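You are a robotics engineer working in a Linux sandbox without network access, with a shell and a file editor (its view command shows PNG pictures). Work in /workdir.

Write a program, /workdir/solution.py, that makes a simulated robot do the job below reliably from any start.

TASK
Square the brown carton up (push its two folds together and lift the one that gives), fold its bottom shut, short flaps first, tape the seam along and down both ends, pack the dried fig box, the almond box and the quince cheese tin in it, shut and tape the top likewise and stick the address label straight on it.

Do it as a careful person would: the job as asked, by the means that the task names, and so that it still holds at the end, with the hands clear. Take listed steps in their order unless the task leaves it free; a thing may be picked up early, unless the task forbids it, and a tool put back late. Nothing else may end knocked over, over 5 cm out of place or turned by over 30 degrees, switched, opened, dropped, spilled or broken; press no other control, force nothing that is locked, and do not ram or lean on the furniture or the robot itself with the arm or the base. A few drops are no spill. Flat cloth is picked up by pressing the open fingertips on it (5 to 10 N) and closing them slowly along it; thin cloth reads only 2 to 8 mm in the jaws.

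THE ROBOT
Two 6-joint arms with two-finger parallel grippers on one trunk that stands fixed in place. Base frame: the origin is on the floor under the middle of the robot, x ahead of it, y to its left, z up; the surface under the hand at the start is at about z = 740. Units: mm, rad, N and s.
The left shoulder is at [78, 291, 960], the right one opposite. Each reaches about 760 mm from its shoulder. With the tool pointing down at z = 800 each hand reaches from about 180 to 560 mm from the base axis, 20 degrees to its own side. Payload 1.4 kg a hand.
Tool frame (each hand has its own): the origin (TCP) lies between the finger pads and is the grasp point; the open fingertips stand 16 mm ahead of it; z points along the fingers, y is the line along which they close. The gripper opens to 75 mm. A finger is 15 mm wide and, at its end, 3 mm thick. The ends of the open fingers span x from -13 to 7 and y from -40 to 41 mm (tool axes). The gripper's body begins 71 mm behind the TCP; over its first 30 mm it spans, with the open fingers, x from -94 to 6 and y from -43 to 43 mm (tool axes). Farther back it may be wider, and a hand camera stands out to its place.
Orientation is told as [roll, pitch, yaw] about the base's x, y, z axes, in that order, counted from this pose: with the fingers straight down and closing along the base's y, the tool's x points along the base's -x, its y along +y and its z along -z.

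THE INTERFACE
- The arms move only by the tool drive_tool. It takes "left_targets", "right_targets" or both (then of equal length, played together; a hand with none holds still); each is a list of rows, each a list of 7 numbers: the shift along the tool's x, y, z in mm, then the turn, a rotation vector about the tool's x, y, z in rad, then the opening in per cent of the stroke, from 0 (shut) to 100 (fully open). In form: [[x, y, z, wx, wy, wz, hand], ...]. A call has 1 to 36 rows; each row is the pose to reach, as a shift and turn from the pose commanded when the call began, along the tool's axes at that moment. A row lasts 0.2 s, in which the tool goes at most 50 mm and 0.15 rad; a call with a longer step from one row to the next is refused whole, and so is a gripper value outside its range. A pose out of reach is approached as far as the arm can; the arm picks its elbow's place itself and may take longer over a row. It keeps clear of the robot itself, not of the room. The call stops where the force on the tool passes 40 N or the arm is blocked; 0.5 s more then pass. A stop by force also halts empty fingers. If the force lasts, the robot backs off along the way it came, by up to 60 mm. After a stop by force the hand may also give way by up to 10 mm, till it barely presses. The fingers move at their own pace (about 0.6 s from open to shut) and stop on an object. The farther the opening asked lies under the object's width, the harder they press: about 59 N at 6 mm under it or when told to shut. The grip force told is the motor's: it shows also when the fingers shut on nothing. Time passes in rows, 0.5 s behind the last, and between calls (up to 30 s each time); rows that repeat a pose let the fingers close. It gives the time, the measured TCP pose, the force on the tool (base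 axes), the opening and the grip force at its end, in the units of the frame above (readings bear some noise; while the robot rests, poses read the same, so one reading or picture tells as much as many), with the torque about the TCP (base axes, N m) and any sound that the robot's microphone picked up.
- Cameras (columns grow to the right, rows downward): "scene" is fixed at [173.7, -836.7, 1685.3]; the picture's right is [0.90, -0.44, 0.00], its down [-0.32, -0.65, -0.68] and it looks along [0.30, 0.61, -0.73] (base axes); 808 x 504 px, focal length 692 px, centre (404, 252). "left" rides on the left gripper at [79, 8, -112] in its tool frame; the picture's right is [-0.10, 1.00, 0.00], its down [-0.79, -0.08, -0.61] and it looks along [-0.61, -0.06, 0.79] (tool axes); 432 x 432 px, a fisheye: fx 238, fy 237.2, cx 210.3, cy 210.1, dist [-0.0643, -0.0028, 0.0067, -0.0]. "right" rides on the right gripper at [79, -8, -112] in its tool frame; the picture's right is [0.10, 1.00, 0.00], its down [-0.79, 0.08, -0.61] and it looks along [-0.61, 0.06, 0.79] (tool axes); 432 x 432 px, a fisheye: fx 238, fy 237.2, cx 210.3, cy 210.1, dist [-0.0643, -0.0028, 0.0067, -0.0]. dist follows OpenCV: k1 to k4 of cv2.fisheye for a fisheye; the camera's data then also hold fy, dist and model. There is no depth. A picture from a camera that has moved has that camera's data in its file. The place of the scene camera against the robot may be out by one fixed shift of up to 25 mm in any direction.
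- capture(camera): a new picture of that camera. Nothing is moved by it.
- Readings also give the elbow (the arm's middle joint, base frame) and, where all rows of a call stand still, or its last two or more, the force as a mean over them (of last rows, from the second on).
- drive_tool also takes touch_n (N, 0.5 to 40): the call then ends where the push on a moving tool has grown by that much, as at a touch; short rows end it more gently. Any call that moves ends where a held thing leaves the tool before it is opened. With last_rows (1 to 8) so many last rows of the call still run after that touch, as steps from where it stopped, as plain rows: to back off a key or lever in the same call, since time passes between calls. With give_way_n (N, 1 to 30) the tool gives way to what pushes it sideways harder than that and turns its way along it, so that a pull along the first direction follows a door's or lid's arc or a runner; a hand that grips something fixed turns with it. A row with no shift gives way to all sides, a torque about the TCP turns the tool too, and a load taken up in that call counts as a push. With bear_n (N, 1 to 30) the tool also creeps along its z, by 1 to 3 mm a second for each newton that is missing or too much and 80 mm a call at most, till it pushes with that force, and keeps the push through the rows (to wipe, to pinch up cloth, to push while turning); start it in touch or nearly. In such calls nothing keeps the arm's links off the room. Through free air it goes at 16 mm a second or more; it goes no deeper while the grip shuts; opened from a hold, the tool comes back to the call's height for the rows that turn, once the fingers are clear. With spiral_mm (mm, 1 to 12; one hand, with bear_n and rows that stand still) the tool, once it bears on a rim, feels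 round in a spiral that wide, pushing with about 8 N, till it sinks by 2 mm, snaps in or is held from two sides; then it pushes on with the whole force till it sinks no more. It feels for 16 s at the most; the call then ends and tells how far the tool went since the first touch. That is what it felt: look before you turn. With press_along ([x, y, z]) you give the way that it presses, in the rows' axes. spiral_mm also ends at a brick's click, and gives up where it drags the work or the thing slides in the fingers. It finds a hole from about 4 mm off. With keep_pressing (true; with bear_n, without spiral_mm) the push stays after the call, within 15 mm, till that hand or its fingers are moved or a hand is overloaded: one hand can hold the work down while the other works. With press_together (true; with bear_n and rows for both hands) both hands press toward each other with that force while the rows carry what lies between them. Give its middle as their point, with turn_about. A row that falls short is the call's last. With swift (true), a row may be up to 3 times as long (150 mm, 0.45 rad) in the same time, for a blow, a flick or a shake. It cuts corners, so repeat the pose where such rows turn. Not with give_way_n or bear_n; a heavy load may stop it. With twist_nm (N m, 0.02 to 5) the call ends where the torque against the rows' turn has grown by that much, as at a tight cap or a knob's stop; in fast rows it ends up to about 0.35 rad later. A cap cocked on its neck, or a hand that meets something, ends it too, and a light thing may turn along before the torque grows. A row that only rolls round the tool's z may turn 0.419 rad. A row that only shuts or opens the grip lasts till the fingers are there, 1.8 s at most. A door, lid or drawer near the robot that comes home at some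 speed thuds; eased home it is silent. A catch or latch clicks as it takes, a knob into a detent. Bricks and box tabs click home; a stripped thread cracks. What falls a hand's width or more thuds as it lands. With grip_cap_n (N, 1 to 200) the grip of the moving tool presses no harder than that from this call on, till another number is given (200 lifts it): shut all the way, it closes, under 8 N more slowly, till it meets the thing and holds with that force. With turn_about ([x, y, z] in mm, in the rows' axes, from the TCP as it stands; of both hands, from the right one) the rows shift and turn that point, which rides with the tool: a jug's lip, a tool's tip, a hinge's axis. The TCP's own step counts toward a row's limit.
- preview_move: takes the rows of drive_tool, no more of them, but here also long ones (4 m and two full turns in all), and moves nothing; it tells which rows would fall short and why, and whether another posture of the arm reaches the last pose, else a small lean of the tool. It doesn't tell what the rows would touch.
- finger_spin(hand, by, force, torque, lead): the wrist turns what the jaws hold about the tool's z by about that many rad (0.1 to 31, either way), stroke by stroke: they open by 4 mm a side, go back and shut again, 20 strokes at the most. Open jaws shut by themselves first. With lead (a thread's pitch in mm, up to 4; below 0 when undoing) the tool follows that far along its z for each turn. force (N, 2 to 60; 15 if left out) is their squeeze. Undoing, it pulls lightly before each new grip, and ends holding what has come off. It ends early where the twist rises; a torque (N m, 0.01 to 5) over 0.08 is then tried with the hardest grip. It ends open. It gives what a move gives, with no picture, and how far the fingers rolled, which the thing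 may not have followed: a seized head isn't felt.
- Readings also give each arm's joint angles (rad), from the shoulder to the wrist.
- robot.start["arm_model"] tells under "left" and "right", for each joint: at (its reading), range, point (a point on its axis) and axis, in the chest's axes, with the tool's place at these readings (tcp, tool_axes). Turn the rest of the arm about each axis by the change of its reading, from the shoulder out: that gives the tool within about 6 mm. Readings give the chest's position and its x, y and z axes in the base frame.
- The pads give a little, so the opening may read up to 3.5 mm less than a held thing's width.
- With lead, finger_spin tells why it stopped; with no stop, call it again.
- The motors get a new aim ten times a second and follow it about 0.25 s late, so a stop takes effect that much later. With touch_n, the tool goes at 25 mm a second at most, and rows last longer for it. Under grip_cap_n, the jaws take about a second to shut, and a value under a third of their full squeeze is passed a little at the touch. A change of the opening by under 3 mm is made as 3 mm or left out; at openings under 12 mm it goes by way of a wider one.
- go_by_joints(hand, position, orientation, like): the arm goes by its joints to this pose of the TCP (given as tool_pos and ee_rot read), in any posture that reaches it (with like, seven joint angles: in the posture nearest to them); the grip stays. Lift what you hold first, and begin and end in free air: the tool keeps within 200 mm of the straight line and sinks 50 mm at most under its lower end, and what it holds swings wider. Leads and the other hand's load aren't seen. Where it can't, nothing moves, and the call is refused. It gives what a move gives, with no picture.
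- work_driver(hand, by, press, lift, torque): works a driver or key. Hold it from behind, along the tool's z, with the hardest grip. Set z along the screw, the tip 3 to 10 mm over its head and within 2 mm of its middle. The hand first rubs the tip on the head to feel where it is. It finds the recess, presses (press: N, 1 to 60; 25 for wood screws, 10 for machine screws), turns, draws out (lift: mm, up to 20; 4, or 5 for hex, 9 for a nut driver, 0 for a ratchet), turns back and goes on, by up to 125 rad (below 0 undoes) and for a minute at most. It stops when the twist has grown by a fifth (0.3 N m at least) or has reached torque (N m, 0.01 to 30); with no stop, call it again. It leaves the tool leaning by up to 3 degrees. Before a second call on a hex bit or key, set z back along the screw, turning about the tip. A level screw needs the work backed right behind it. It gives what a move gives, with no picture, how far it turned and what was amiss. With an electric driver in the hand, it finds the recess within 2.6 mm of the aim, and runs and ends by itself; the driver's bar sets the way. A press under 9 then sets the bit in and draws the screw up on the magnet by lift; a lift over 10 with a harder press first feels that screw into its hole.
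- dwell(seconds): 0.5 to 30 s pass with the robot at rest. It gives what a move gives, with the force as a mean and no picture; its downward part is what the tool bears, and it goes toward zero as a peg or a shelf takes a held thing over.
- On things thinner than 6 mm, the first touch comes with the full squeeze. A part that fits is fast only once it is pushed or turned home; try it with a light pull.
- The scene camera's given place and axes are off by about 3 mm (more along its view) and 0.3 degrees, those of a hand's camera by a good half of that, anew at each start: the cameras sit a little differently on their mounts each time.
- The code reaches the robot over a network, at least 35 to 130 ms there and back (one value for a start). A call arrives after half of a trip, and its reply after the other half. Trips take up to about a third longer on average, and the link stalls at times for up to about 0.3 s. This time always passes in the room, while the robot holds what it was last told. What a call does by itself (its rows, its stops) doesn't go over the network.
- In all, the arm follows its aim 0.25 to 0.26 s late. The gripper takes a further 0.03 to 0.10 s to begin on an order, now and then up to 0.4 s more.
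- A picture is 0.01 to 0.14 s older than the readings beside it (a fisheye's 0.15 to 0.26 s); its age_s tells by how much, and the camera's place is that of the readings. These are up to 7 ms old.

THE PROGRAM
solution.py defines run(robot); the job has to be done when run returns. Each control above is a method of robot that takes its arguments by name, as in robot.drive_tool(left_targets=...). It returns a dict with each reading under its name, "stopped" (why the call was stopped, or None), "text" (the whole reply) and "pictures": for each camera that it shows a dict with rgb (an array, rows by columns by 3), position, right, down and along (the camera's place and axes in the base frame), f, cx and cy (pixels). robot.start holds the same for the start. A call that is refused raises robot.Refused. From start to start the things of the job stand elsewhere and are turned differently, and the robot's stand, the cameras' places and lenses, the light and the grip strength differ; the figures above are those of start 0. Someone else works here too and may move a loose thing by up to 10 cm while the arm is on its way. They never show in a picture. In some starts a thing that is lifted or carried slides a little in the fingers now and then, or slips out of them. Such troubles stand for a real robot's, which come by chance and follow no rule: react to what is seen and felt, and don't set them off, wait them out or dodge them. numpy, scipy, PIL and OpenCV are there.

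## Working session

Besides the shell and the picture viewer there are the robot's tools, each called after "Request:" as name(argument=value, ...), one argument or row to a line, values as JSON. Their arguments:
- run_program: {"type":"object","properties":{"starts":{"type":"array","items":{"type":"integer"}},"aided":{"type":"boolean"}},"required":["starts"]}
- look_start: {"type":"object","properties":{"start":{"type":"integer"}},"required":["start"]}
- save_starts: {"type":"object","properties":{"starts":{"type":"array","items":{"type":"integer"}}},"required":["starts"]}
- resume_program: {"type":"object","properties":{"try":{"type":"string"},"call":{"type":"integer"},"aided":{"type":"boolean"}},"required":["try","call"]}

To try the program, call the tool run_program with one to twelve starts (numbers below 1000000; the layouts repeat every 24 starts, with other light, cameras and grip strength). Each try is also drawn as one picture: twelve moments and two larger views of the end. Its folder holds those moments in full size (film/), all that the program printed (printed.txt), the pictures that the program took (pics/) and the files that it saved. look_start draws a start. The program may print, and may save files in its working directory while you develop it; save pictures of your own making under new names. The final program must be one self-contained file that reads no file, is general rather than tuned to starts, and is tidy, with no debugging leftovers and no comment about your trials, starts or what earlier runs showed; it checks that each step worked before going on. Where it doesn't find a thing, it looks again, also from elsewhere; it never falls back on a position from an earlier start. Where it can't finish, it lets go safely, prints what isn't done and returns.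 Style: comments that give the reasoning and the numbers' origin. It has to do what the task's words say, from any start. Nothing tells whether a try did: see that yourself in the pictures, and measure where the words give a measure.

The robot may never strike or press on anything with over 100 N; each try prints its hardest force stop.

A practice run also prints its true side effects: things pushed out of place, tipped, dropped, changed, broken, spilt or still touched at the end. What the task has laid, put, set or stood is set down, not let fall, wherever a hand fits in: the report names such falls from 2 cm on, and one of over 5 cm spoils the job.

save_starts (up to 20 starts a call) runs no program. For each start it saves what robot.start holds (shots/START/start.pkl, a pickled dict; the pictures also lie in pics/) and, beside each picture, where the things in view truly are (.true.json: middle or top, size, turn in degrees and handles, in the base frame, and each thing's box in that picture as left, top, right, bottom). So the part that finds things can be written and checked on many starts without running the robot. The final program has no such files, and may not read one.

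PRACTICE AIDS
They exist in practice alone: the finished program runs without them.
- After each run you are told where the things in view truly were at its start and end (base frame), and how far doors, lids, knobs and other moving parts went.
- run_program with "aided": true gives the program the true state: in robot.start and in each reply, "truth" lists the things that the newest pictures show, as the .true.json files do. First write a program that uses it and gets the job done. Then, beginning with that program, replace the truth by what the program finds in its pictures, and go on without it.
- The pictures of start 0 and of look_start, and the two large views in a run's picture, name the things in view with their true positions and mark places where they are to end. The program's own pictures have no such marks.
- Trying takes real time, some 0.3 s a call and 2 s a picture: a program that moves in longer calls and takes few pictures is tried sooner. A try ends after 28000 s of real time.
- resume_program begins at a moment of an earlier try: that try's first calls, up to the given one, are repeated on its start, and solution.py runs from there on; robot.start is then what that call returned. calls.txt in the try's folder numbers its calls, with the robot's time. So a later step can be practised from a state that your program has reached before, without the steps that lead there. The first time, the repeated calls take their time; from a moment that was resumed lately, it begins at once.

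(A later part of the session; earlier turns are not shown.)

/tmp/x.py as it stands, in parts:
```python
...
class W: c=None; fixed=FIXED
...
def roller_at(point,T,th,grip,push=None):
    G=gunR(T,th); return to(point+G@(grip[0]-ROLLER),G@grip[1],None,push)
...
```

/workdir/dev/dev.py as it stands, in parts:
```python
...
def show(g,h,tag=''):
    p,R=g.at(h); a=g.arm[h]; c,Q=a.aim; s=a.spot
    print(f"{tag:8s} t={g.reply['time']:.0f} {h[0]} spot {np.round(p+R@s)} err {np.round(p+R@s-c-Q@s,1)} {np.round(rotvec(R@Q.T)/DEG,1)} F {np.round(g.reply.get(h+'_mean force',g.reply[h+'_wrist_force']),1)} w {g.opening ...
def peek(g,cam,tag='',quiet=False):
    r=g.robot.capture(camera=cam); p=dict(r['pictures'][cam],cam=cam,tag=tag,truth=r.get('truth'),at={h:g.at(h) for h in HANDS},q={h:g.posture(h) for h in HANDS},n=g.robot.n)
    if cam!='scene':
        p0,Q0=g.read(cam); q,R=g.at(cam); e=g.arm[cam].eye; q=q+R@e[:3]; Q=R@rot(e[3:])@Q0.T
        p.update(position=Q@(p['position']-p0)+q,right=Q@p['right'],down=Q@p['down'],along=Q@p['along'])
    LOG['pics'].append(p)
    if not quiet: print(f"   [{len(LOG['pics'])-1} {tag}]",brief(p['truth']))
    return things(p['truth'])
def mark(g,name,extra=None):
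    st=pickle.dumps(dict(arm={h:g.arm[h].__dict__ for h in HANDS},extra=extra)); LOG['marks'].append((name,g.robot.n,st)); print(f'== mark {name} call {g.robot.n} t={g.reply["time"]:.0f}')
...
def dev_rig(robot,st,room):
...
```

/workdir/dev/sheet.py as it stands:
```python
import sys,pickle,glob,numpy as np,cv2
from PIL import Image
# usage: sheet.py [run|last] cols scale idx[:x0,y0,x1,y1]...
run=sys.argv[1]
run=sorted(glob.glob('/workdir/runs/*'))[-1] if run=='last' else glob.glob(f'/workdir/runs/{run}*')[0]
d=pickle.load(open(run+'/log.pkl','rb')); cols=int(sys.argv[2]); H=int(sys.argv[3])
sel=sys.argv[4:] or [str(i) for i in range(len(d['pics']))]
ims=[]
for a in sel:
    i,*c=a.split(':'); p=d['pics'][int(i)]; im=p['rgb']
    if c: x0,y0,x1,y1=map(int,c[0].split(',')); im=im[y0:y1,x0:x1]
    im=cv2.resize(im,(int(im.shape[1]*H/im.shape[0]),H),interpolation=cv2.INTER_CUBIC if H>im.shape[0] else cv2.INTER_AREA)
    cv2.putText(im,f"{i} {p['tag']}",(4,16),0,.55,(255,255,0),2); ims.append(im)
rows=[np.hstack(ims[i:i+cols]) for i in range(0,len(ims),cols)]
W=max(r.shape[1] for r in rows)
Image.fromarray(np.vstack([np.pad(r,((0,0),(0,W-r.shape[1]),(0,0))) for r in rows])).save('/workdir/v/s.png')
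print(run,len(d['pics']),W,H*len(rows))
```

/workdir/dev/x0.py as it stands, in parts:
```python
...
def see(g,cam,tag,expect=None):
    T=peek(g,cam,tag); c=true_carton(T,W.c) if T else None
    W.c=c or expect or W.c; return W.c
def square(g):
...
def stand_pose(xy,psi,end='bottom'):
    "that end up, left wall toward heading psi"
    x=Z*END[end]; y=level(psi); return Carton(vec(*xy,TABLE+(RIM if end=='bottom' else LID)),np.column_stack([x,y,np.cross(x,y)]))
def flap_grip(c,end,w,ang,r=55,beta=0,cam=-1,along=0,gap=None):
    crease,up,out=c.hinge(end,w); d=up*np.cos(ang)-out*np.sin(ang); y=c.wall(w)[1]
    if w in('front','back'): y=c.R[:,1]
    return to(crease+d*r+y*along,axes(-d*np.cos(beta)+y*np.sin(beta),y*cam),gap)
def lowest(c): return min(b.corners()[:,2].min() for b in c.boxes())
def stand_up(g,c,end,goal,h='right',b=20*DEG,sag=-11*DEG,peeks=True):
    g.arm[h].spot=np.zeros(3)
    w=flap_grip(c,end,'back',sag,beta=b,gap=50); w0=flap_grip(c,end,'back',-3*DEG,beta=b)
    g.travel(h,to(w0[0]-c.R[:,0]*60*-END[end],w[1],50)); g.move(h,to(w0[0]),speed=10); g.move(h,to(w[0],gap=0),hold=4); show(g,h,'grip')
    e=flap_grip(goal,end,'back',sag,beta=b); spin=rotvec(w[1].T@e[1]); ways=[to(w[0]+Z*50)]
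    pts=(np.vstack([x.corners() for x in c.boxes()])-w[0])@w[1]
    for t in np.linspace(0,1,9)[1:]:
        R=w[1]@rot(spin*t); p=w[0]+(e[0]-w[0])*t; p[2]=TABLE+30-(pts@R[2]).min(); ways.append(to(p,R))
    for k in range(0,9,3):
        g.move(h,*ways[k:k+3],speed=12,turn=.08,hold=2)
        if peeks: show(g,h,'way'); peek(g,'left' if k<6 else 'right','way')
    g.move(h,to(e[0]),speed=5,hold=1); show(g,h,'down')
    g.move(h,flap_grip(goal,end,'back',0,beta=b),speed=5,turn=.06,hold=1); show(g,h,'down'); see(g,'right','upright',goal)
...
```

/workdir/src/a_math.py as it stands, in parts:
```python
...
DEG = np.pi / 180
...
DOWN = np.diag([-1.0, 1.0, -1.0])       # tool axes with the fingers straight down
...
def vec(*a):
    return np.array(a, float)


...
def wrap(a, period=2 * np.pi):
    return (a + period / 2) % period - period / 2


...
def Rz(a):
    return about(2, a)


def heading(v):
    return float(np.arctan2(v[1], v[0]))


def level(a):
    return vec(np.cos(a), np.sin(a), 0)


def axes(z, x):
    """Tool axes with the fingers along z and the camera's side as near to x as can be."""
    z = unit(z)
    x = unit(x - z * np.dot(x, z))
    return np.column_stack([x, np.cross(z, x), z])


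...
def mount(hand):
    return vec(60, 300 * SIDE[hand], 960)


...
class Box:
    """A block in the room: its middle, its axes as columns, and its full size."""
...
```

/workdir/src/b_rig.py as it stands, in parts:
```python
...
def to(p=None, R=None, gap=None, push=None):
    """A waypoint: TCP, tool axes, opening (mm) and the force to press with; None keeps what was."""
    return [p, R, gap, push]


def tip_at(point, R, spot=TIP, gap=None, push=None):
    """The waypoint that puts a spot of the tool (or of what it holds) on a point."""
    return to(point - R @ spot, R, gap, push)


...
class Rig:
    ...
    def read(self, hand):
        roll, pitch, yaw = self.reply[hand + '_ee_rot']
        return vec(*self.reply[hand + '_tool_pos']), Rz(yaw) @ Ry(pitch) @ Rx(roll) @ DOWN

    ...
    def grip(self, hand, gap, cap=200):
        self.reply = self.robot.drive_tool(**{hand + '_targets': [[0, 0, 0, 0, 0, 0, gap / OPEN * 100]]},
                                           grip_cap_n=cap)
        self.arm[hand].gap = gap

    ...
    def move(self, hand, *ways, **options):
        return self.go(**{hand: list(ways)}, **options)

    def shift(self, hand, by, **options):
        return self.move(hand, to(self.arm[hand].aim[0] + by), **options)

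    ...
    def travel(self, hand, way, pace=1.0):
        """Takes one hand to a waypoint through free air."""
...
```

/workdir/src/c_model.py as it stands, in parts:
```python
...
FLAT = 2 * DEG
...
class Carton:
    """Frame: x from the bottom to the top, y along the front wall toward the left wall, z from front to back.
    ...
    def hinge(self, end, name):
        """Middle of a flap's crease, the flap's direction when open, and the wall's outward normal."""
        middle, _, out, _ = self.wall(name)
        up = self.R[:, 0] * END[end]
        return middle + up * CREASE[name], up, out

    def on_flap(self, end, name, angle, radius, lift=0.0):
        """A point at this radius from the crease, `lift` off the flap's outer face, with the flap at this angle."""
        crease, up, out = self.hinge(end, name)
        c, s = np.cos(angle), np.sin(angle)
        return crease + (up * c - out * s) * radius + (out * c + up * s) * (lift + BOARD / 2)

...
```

```bash
cd /workdir && dev/L 250; python3 dev/sheet.py last 3 500 2 3 4:200,100,808,504
```

```text
at gun   t=5 r spot [ 452. -495.  748.] err [-1.4 -1.4  1. ] [ 0. -0.  0.] F [0.9 0.  2.3] w 50.0
lifted   t=9 r spot [ 666. -495.  815.] err [ 1.7 -1.6  0.7] [-0.2 -0.7  0.2] F [-0.3  0.5 -7.2] w 21.8
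{'name': 'red tape gun', 'centre': [465.0, -438.0, 769.0], 'size': [307.0, 125.0, 58.0], 'yaw': 62.0, 'tilt': 0, 'foot_top_z': [740.0, 798.0], 'handles': [[437.0, -528.0, 769.0]]} [ 477.22 -405.55  769.  ]
[ 475.07 -402.02  769.  ]
at gun   t=28 r spot [ 458. -484.  747.] err [-2.  -0.5  0.1] [ 0.1  0.3 -0.3] F [-2.4  2.3  1.7] w 49.8
lifted   t=32 r spot [ 581. -337.  813.] err [ 1.7 -1.2 -0.5] [ 0.3 -0.1 -0.5] F [-2.2  1.8 -5.7] w 21.8
upright  t=39 r spot [ 565. -200.  808.] err [ 4.5 -0.3  2.9] [-0.1 -0.9  0.4] F [ 8.1 -0.7 -5.4] w 21.8
settled  t=40 r spot [ 562. -199.  807.] err [2.2 1.1 2. ] [-0.1 -0.7  0.3] F [ 6.4 -1.4 -5. ] w 21.8
{'name': 'red tape gun', 'centre': [581.0, -216.0, 952.0], 'size': [307.0, 125.0, 58.0], 'yaw': -29.0, 'tilt': 90, 'foot_top_z': [790.0, 1114.0], 'handles': [[551.0, -200.0, 1041.0]]}
hold     t=48 l spot [435. -19. 747.] err [-4.8  1.4 -5. ] [ 0.4  0.7 -0.2] F [ 2.5 -0.5 15.8] w 49.9
{'name': 'red tape gun', 'centre': [580.0, -216.0, 952.0], 'size': [307.0, 125.0, 58.0], 'yaw': -29.0, 'tilt': 90, 'foot_top_z': [790.0, 1114.0], 'handles': [[551.0, -199.0, 1041.0]]}
== mark ready call 23 t=48
touch    t=51 r spot [ 562. -198.  770.] err [1.5 2.5 4.3] [ 0.2 -0.7  0.4] F [ 0.6 -0.3 -2.8] w 21.8
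press    t=53 r spot [ 558. -198.  766.] err [-2.   2.   0.9] [0.  0.  0.3] F [ 0.7 -0.8  5.1] w 21.8
roll30   t=55 r spot [ 542. -191.  766.] err [ 8.3 -6.1  0.5] [-0.8 -1.4 -1.3] F [ 3.9 -0.7  2.1] w 21.8
      M [-0.18, 0.08, 0.04]
roll60   t=57 r spot [ 514. -174.  766.] err [ 5.6 -4.4  0.6] [-0.5 -1.  -1.4] F [ 3.8 -0.4  1.7] w 21.8
      M [-0.07, 0.02, 0.01]
roll90   t=59 r spot [ 489. -159.  766.] err [ 6.6 -3.8  0.6] [-0.3 -1.  -1.3] F [ 2.7 -0.9  1.5] w 21.8
      M [-0.1, 0.03, -0.02]
roll120  t=61 r spot [ 460. -145.  766.] err [ 4.3 -4.8  0.4] [-0.6 -0.6 -0.9] F [ 4.3 -0.1  1.6] w 21.8
      M [-0.12, 0.11, 0.08]
[{'name': 'red tape gun', 'centre': [480.0, -161.0, 913.0], 'size': [307.0, 125.0, 58.0], 'yaw': -31.0, 'tilt': 90, 'foot_top_z': [750.0, 1075.0], 'handles': [[451.0, -143.0, 1001.0]]}]
== mark rolled call 31 t=61
/workdir/runs/026_start6 5 1752 500
```

View /workdir/v/s.png

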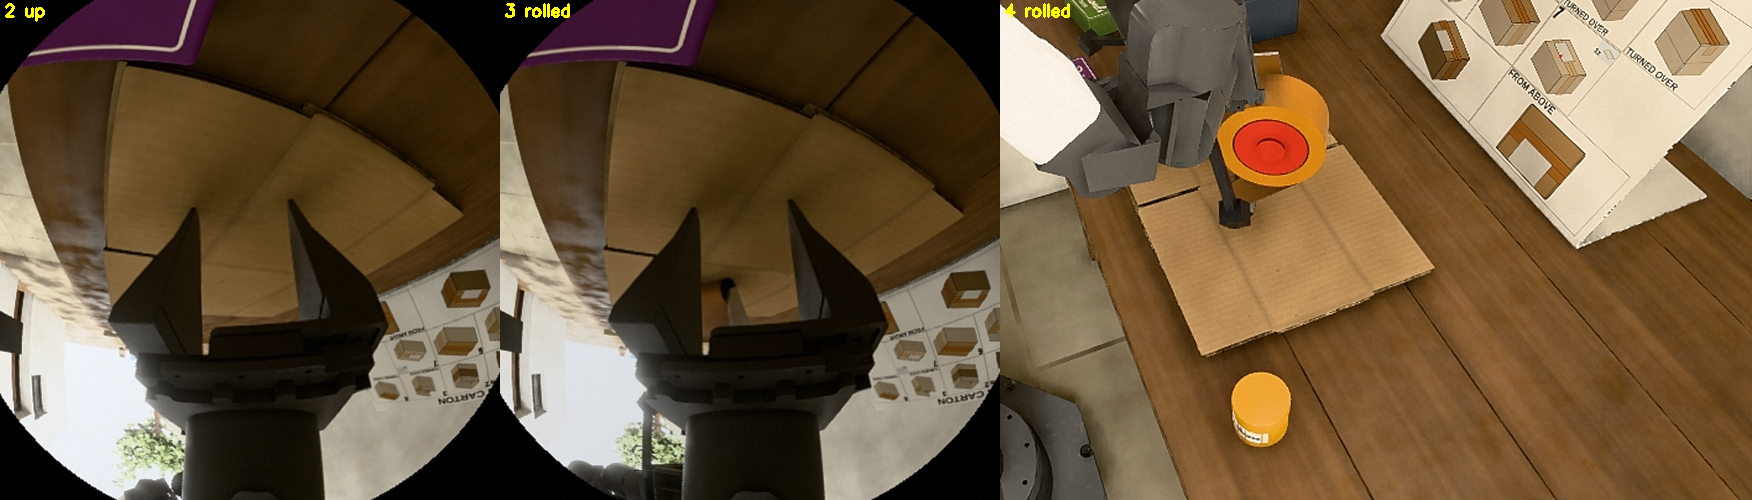

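```bash
cd /workdir && python3 dev/sheet.py last 2 600 4:320,160,560,340 3:140,180,280,320
```

```text
/workdir/runs/026_start6 5 1400 600
```

View /workdir/v/s.png

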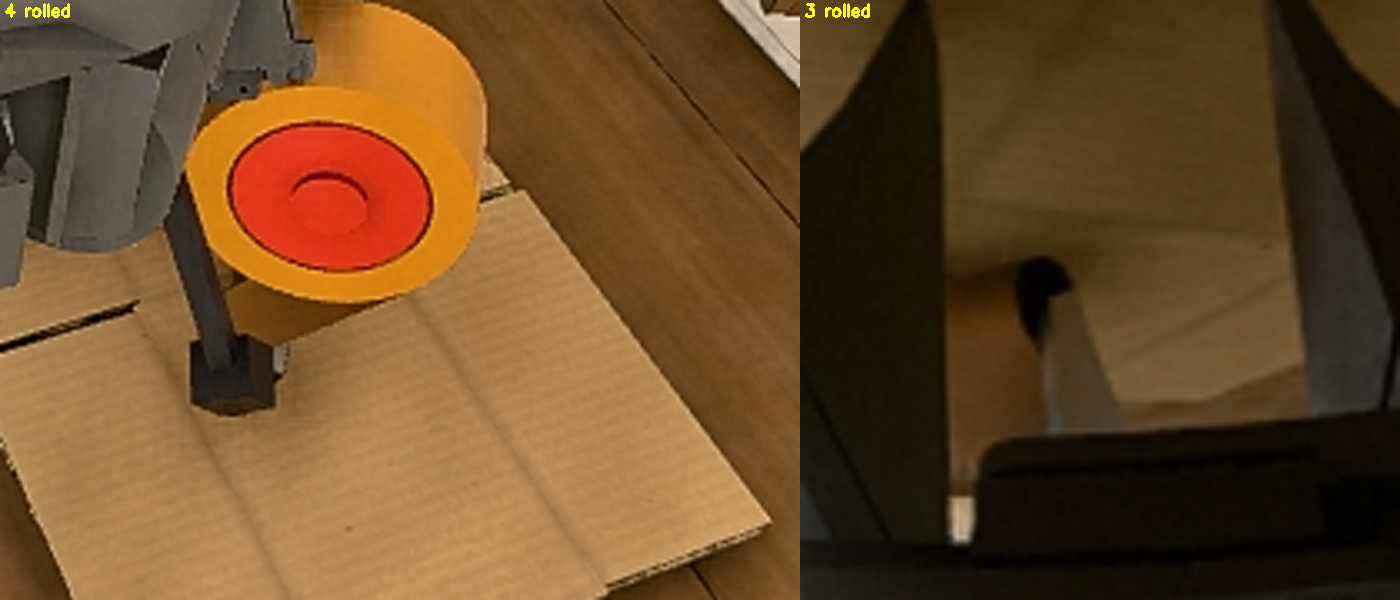

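```bash
cd /workdir
cat > dev/t2.py <<'E'
def exp(robot,st):
    g=dev_rig(robot,st,room); W.c=Carton(vec(490,-55,818.6),np.eye(3),FLAT); h='right'; g2=st['extra']['g2']; W.fixed[4]=Box((0,0,0),np.eye(3),(1,1,1))
    T=level(150*DEG)
    for th,F,p0,d in ((-50,18,vec(590,-190,765.5),70),(30,18,vec(560,-250,765.5),70),(-50,18,vec(470,-240,765.5),-60)):
        g.move(h,roller_at(p0+Z*25,T,th*DEG,g2),speed=15,turn=.08,hold=1); g.move(h,roller_at(p0,T,th*DEG,g2),speed=5,hold=1); g.move(h,to(push=-F*Z),hold=6); show(g,h,'press')
        g.move(h,roller_at(p0+T*d,T,th*DEG,g2),speed=5,hold=1); show(g,h,'roll'); g.move(h,to(push=np.zeros(3))); g.shift(h,Z*30,speed=6,hold=1); show(g,h,'lift'); peek(g,'scene','t',True)
    g.shift(h,vec(-60,60,60),speed=15); peek(g,'scene','t',True)
E
dev/B dev/t2.py 026 ready
```

```text
   !! t=16 apart 32 reach {'r': -1.0} obst {'r': 106}
   !! t=21 apart 204 reach {'r': -1.0} obst {'r': 114}
   !! t=23 apart 211 reach {'r': -1.0} obst {'r': 114}
   !! t=26 apart 154 reach {'r': -0.05} obst {'r': 102}
   !! t=30 apart 154 reach {'r': 0.05} obst {'r': 102}
   !! t=32 apart 143 reach {'r': 0.05} obst {'r': 106}
   !! t=34 apart 96 reach {'r': 0.07} obst {'r': 71}
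   !! t=39 apart 92 reach {'r': 0.06} obst {'r': 76}
   !! t=40 apart 92 reach {'r': 0.06} obst {'r': 76}
   !! t=44 apart 95 reach {'r': 0.07} obst {'r': 66}resume 026_start6 call 23
```

Request:
resume_program(
  try="026_start6",
  call=23,
  aided=true,
)

```text
start 6: the program ran to its end; ended at 101 s after 23 calls; force stops 0; side effects: parcel gun is still touched; picture: runs/027_start6/film.png
truly, at the start (base frame, mm): dried fig box middle [353.0, 113.0, 758.0], turned -84.0 degrees; brown carton inside top [440.0, -55.0, 818.0], turned -90.0 degrees; almond box middle [417.0, 288.0, 757.0], turned -80.0 degrees; quince cheese tin middle [385.0, -385.0, 762.0], turned -90.0 degrees; address label middle [595.0, 200.0, 815.0], turned -90.0 degrees; brown carton back bottom flap middle [396.0, -205.0, 751.0], turned to 0.0 degrees (shut 90.0, open 0.0); brown carton right bottom flap middle [400.0, -235.0, 744.0], turned to -0.0 degrees (shut 90.0, open 0.0); brown carton back wall middle [490.0, -205.0, 751.0], turned to 178.0 degrees (shut 90.0, open 0.0); brown carton front bottom flap middle [396.0, -55.0, 742.0], turned to 0.0 degrees (shut 90.0, open 0.0); brown carton right wall middle [490.0, -235.0, 744.0], turned to 2.0 degrees (shut 90.0, open 0.0); brown carton left bottom flap middle [400.0, -25.0, 748.0], turned to 0.0 degrees (shut 90.0, open 0.0); brown carton left wall middle [490.0, -25.0, 748.0], turned to 2.0 degrees (shut 90.0, open 0.0); brown carton back top flap middle [584.0, -205.0, 751.0], turned to 0.0 degrees (shut 90.0, open 0.0); brown carton right top flap middle [580.0, -235.0, 744.0], turned to -0.0 degrees (shut 90.0, open 0.0); label feeder middle [621.0, 200.0, 777.0], turned -90.0 degrees; brown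 carton front top flap middle [584.0, -55.0, 742.0], turned to 0.0 degrees (shut 90.0, open 0.0)
truly, at the end (base frame, mm): brown carton middle [490.0, -55.0, 742.0], turned -90.0 degrees; dried fig box middle [353.0, 113.0, 758.0], turned -84.0 degrees; almond box middle [417.0, 288.0, 757.0], turned -80.0 degrees; quince cheese tin middle [385.0, -385.0, 762.0], turned -90.0 degrees; address label middle [595.0, 200.0, 815.0], turned -90.0 degrees; brown carton left bottom flap middle [400.0, -25.0, 748.0], turned to 0.4 degrees (shut 90.0, open 0.0); brown carton left wall middle [490.0, -25.0, 748.0], turned to 2.0 degrees (shut 90.0, open 0.0); brown carton front bottom flap middle [396.0, -55.0, 742.0], turned to -0.0 degrees (shut 90.0, open 0.0); red tape gun middle [371.0, -168.0, 937.0], turned -40.0 degrees; brown carton left top flap middle [580.0, -25.0, 748.0], turned to 0.0 degrees (shut 90.0, open 0.0); brown carton front top flap middle [584.0, -55.0, 742.0], turned to 0.0 degrees (shut 90.0, open 0.0); brown carton back bottom flap middle [396.0, -205.0, 751.0], turned to 0.0 degrees (shut 90.0, open 0.0); brown carton back wall middle [490.0, -205.0, 751.0], turned to 178.0 degrees (shut 90.0, open 0.0); brown carton right bottom flap middle [400.0, -235.0, 744.0], turned to 0.1 degrees (shut 90.0, open 0.0); brown carton right wall middle [490.0, -235.0, 744.0], turned to 2.0 degrees (shut 90.0, open 0.0); brown carton back top flap middle [584.0, -205.0, 751.0], turned to 0.3 degrees (shut 90.0, open 0.0)
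truly, parts that move: brown carton back bottom flap turns from 90 (shut) to 0 (open) degrees: 0 at the start, 0 to 0 on the way, 0 at the end; brown carton right bottom flap turns from 90 (shut) to 0 (open) degrees: -0 at the start, -0 to 0.1 on the way, 0.1 at the end; brown carton back wall turns from 90 (shut) to 0 (open) degrees: 178 at the start, 178 to 178 on the way, 178 at the end; brown carton front bottom flap turns from 90 (shut) to 0 (open) degrees: 0 at the start, -0.1 to 0 on the way, -0 at the end; brown carton right wall turns from 90 (shut) to 0 (open) degrees: 2 at the start, 2 to 2 on the way, 2 at the end; brown carton left bottom flap turns from 90 (shut) to 0 (open) degrees: 0 at the start, 0 to 0.4 on the way, 0.4 at the end; brown carton left wall turns from 90 (shut) to 0 (open) degrees: 2 at the start, 2 to 2 on the way, 2 at the end; brown carton back top flap turns from 90 (shut) to 0 (open) degrees: 0 at the start, 0 to 0.5 on the way, 0.3 at the end
```

```bash
cd /workdir && dev/L 250; python3 dev/sheet.py last 2 400 0:300,120,600,360 1:300,120,600,360 2:300,120,600,360 3:300,120,600,360
```

```text
   STOP #26 stopped in row 15 (right hand): the arm was blocked; the commanded pose is now the measured one
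press    t=57 r spot [ 585. -194.  760.] err [45.6  2.7 58.2] [ -0.  -11.4   0.1] F [ 0.2 -0.5 12.9] w 21.9
roll     t=61 r spot [ 530. -155.  769.] err [ 0.2 -0.2  3.6] [ 0.7  1.3 -0.9] F [ 2.2 -0.2 -7.2] w 21.8
lift     t=64 r spot [ 531. -154.  797.] err [1.4 1.  1.2] [ 1.   1.4 -1. ] F [-1.   0.7 -6.6] w 21.8
press    t=74 r spot [ 591. -261.  758.] err [ 30.5 -11.1  -7.8] [-3.  -6.7 -1.4] F [ 0.4  0.3 15.6] w 22.7
roll     t=78 r spot [ 603. -260.  800.] err [104.  -44.8  34.5] [ -7.6 -20.9  -6. ] F [-1.9 -4.3 23.5] w 23.3
lift     t=82 r spot [ 491. -208.  781.] err [ -8.    6.9 -14.7] [ 0.1  3.9 -1.2] F [-0.5 -0.1 -6. ] w 21.9
press    t=92 r spot [ 451. -234.  737.] err [-19.5   6.2 -28.3] [-0.9  5.1  0.2] F [ 4.4 -0.9 22.8] w 23.3
   STOP #41 stopped in row 13 (right hand): the arm was blocked; the commanded pose is now the measured one
roll     t=96 r spot [ 517. -259.  758.] err [47.8 -6.  51.6] [ -1.8 -11.    0.6] F [-1.3 -0.5  0. ] w 21.8
lift     t=99 r spot [ 491. -257.  759.] err [22.1 -4.  23.2] [-0.7 -4.1 -0. ] F [-0.5  1.3 -4.7] w 21.8
/workdir/runs/027_start6 4 1000 800
```

View /workdir/v/s.png

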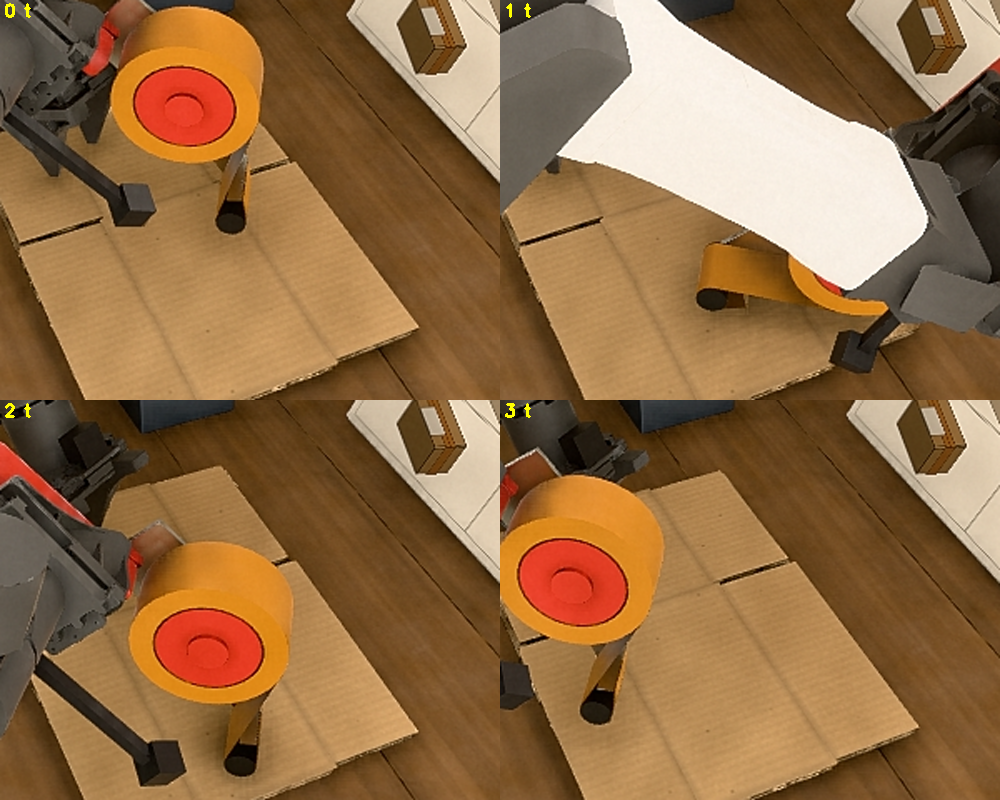

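```bash
cd /workdir
cat >> dev/x0.py <<'E'
def move_box(g,i,xy,yaw,h='left'):
    b=W.fixed[i]; a=heading(b.R[:,0]); sw=heading(b.centre-mount(h)); a=sw+wrap(a-sw,np.pi); R=Rz(a)@DOWN; p=vec(*b.centre[:2],762)
    g.travel(h,to(p+Z*70,R,75)); g.move(h,to(p),speed=15,hold=1); g.grip(h,0,25); g.arm[h].width=52; show(g,h,'box'); g.move(h,to(p+Z*70))
    q=vec(*xy,762); g.move(h,to(q+Z*70,Rz(yaw)@DOWN),to(q+Z*15)); g.move(h,to(q),speed=5,hold=1); g.grip(h,75); g.arm[h].width=None; g.move(h,to(q+Z*70))
    W.fixed[i]=Box(vec(*xy,b.centre[2]),Rz(yaw),b.half*2)
def keep(g,name): mark(g,name,dict(c=W.c.__dict__,fixed=[b.__dict__ for b in W.fixed],more=getattr(W,'more',None)))
def restore(robot,st):
    g=dev_rig(robot,st,room); e=st['extra']; W.c=Carton(0,0); W.c.__dict__.update(e['c']); W.more=e['more']
    for b,d in zip(W.fixed,e['fixed']): b.__dict__.update(d)
    return g
E
sed -i 's/sag=-11\*DEG/sag=-3*DEG/; s/TABLE+30-(pts/TABLE+28-(pts/' dev/x0.py
cat > dev/x4.py <<'E'
def exp(robot,st):
    g=dev_rig(robot,st,room); W.c=Carton(vec(490,-55,818.6),np.eye(3),FLAT)
    move_box(g,0,(420,400),10*DEG)
    square(g); g.travel('left',to(vec(330,260,1000),DOWN)); keep(g,'squared')
    goal=stand_pose((445,0),-30*DEG); stand_up(g,W.c,'bottom',goal,peeks=False); keep(g,'held')
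    c=W.c; h='left'; w='right'; _,up,out=c.hinge('bottom',w); R=axes(-Z*np.cos(.4)-out*np.sin(.4),out); side=c.R[:,2]*-22; spot=vec(-9,0,16); g.arm[h].spot=spot
    at=lambda a,r=58:tip_at(c.on_flap('bottom',w,a*DEG,r)+side,R,spot)
    g.travel(h,to(at(0)[0]+out*30,R,0))
    a0=0
    for a1 in (30,60,90,115,135):
        g.move(h,*[at(a) for a in np.arange(a0,a1+1,10)],at(a1),speed=7,hold=2); show(g,h,f'{a1}'); show(g,'right'); peek(g,h,f'{a1}')
        a0=a1
        if a1>=90:
            g.move(h,*[at(a) for a in np.arange(a1,a1-81,-10)],speed=8,hold=2); show(g,h,'back'); peek(g,h,'back'); a0=a1-80
    keep(g,'one')
E
dev/B dev/x4.py
```

```text
   !! t=6 apart 120 reach {'l': 0.75} obst {'l': 0}
   !! t=24 apart 144 reach {'l': 0.77, 'r': 0.49} obst {'l': 202, 'r': -3}
   !! t=31 apart 131 reach {'r': 0.66} obst {'r': -8}
   !! t=33 apart 99 reach {'r': 0.54} obst {'r': 3}
== mark squared call 22 t=63
Traceback (most recent call last):
  File "/workdir/dev/fake.py", line 34, in <module>
    spy=ns['Spy'](Fake()); ns['exp'](spy,pickle.loads(ns['ST']) if ns['ST'] else None)
                           ~~~~~~~~~^^^^^^^^^^^^^^^^^^^^^^^^^^^^^^^^^^^^^^^^^^^^^^^^^^
  File "<string>", line 744, in exp
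  File "<string>", line 699, in stand_up
  File "<string>", line 475, in travel
GiveUp: the right arm cannot reach [320. -55. 898.]
```

```bash
cd /workdir && sed -i "s/w=flap_grip(c,end,'back',sag,beta=b,gap=50)/w=flap_grip(c,end,'back',-11*DEG,beta=b,gap=50)/; s/-w\[0\])@w\[1\]$/-w0[0])@w0[1]/" dev/x0.py && grep -n "pts=" dev/x0.py | cut -c1-120; dev/B dev/x4.py | tail -12
```

```text
38:    ways={h:[] for h in HANDS}; pts=np.vstack([b.corners() for b in c.boxes()])-mid; yaw=heading(axis)-np.pi/2
62:    pts=(np.vstack([x.corners() for x in c.boxes()])-w0[0])@w0[1]
   !! t=82 apart 158 reach {'r': 0.02} obst {'r': 311}
   !! t=85 apart 212 reach {'r': 0.11} obst {'r': 297}
== mark held call 31 t=88
   !! t=90 apart 12 reach {'l': 0.62} obst {'l': 247}
   !! t=93 apart -7 reach {'l': 0.63} obst {'l': 225}
   !! t=96 apart -10 reach {'l': 0.69} obst {'l': 205}
   !! t=99 apart -10 reach {'l': 0.62} obst {'l': 205}
   !! t=103 apart -10 reach {'l': 0.62} obst {'l': 195}
   !! t=108 apart -10 reach {'l': 0.64} obst {'l': 195}
   !! t=113 apart -10 reach {'l': 0.64} obst {'l': 193}
   !! t=118 apart -10 reach {'l': 0.68} obst {'l': 193}
== mark one call 40 t=123
```

```bash
cd /workdir && python3 - <<'E'
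s=open('dev/x0.py').read()
s=s.replace("e=flap_grip(goal,end,'back',sag,beta=b); spin","e=flap_grip(goal,end,'back',sag,beta=b); spin")
s=s.replace("sag=-3*DEG,peeks","sag=-6*DEG,peeks")
open('dev/x0.py','w').write(s)
s=open('dev/x4.py').read()
s=s.replace("    c=W.c; h='left'","    g.move('right',*[flap_grip(goal,'bottom','back',-a*DEG,beta=20*DEG) for a in(10,20,30)],speed=5,turn=.06,hold=1); show(g,'right','out'); see(g,'right','out')\n    c=W.c; h='left'")
open('dev/x4.py','w').write(s)
E
dev/B dev/x4.py | tail -12
```

```text
   !! t=6 apart 120 reach {'l': 0.75} obst {'l': 0}
   !! t=24 apart 144 reach {'l': 0.77, 'r': 0.49} obst {'l': 202, 'r': -3}
   !! t=31 apart 131 reach {'r': 0.66} obst {'r': -8}
   !! t=33 apart 99 reach {'r': 0.54} obst {'r': 3}
== mark squared call 22 t=63
== mark held call 31 t=88
== mark one call 41 t=125
```

```bash
cd /workdir && ls . src dev && wc -l src/* dev/x0.py dev/x4.py dev/dev.py
```

```text
.:
dev
pics
runs
shots
solution.py
src
start0
v

dev:
B
L
b.sh
base.py
cal6.py
calfit.py
common.py
dev.py
dry.py
e1.py
e2.py
e3.py
e4.py
e5.py
e6.py
e7.py
e8.py
env.py
errfit.py
fake.py
lay.py
mk.sh
ov.py
rig2.py
search_tape.py
sheet.py
shift6
t1.py
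t2.py
x0.py
x1.py
x2.py
x3.py
x4.py

src:
a_math.py
b_rig.py
c_model.py
  207 src/a_math.py
  283 src/b_rig.py
   69 src/c_model.py
  100 dev/x0.py
   16 dev/x4.py
   80 dev/dev.py
  755 total
```

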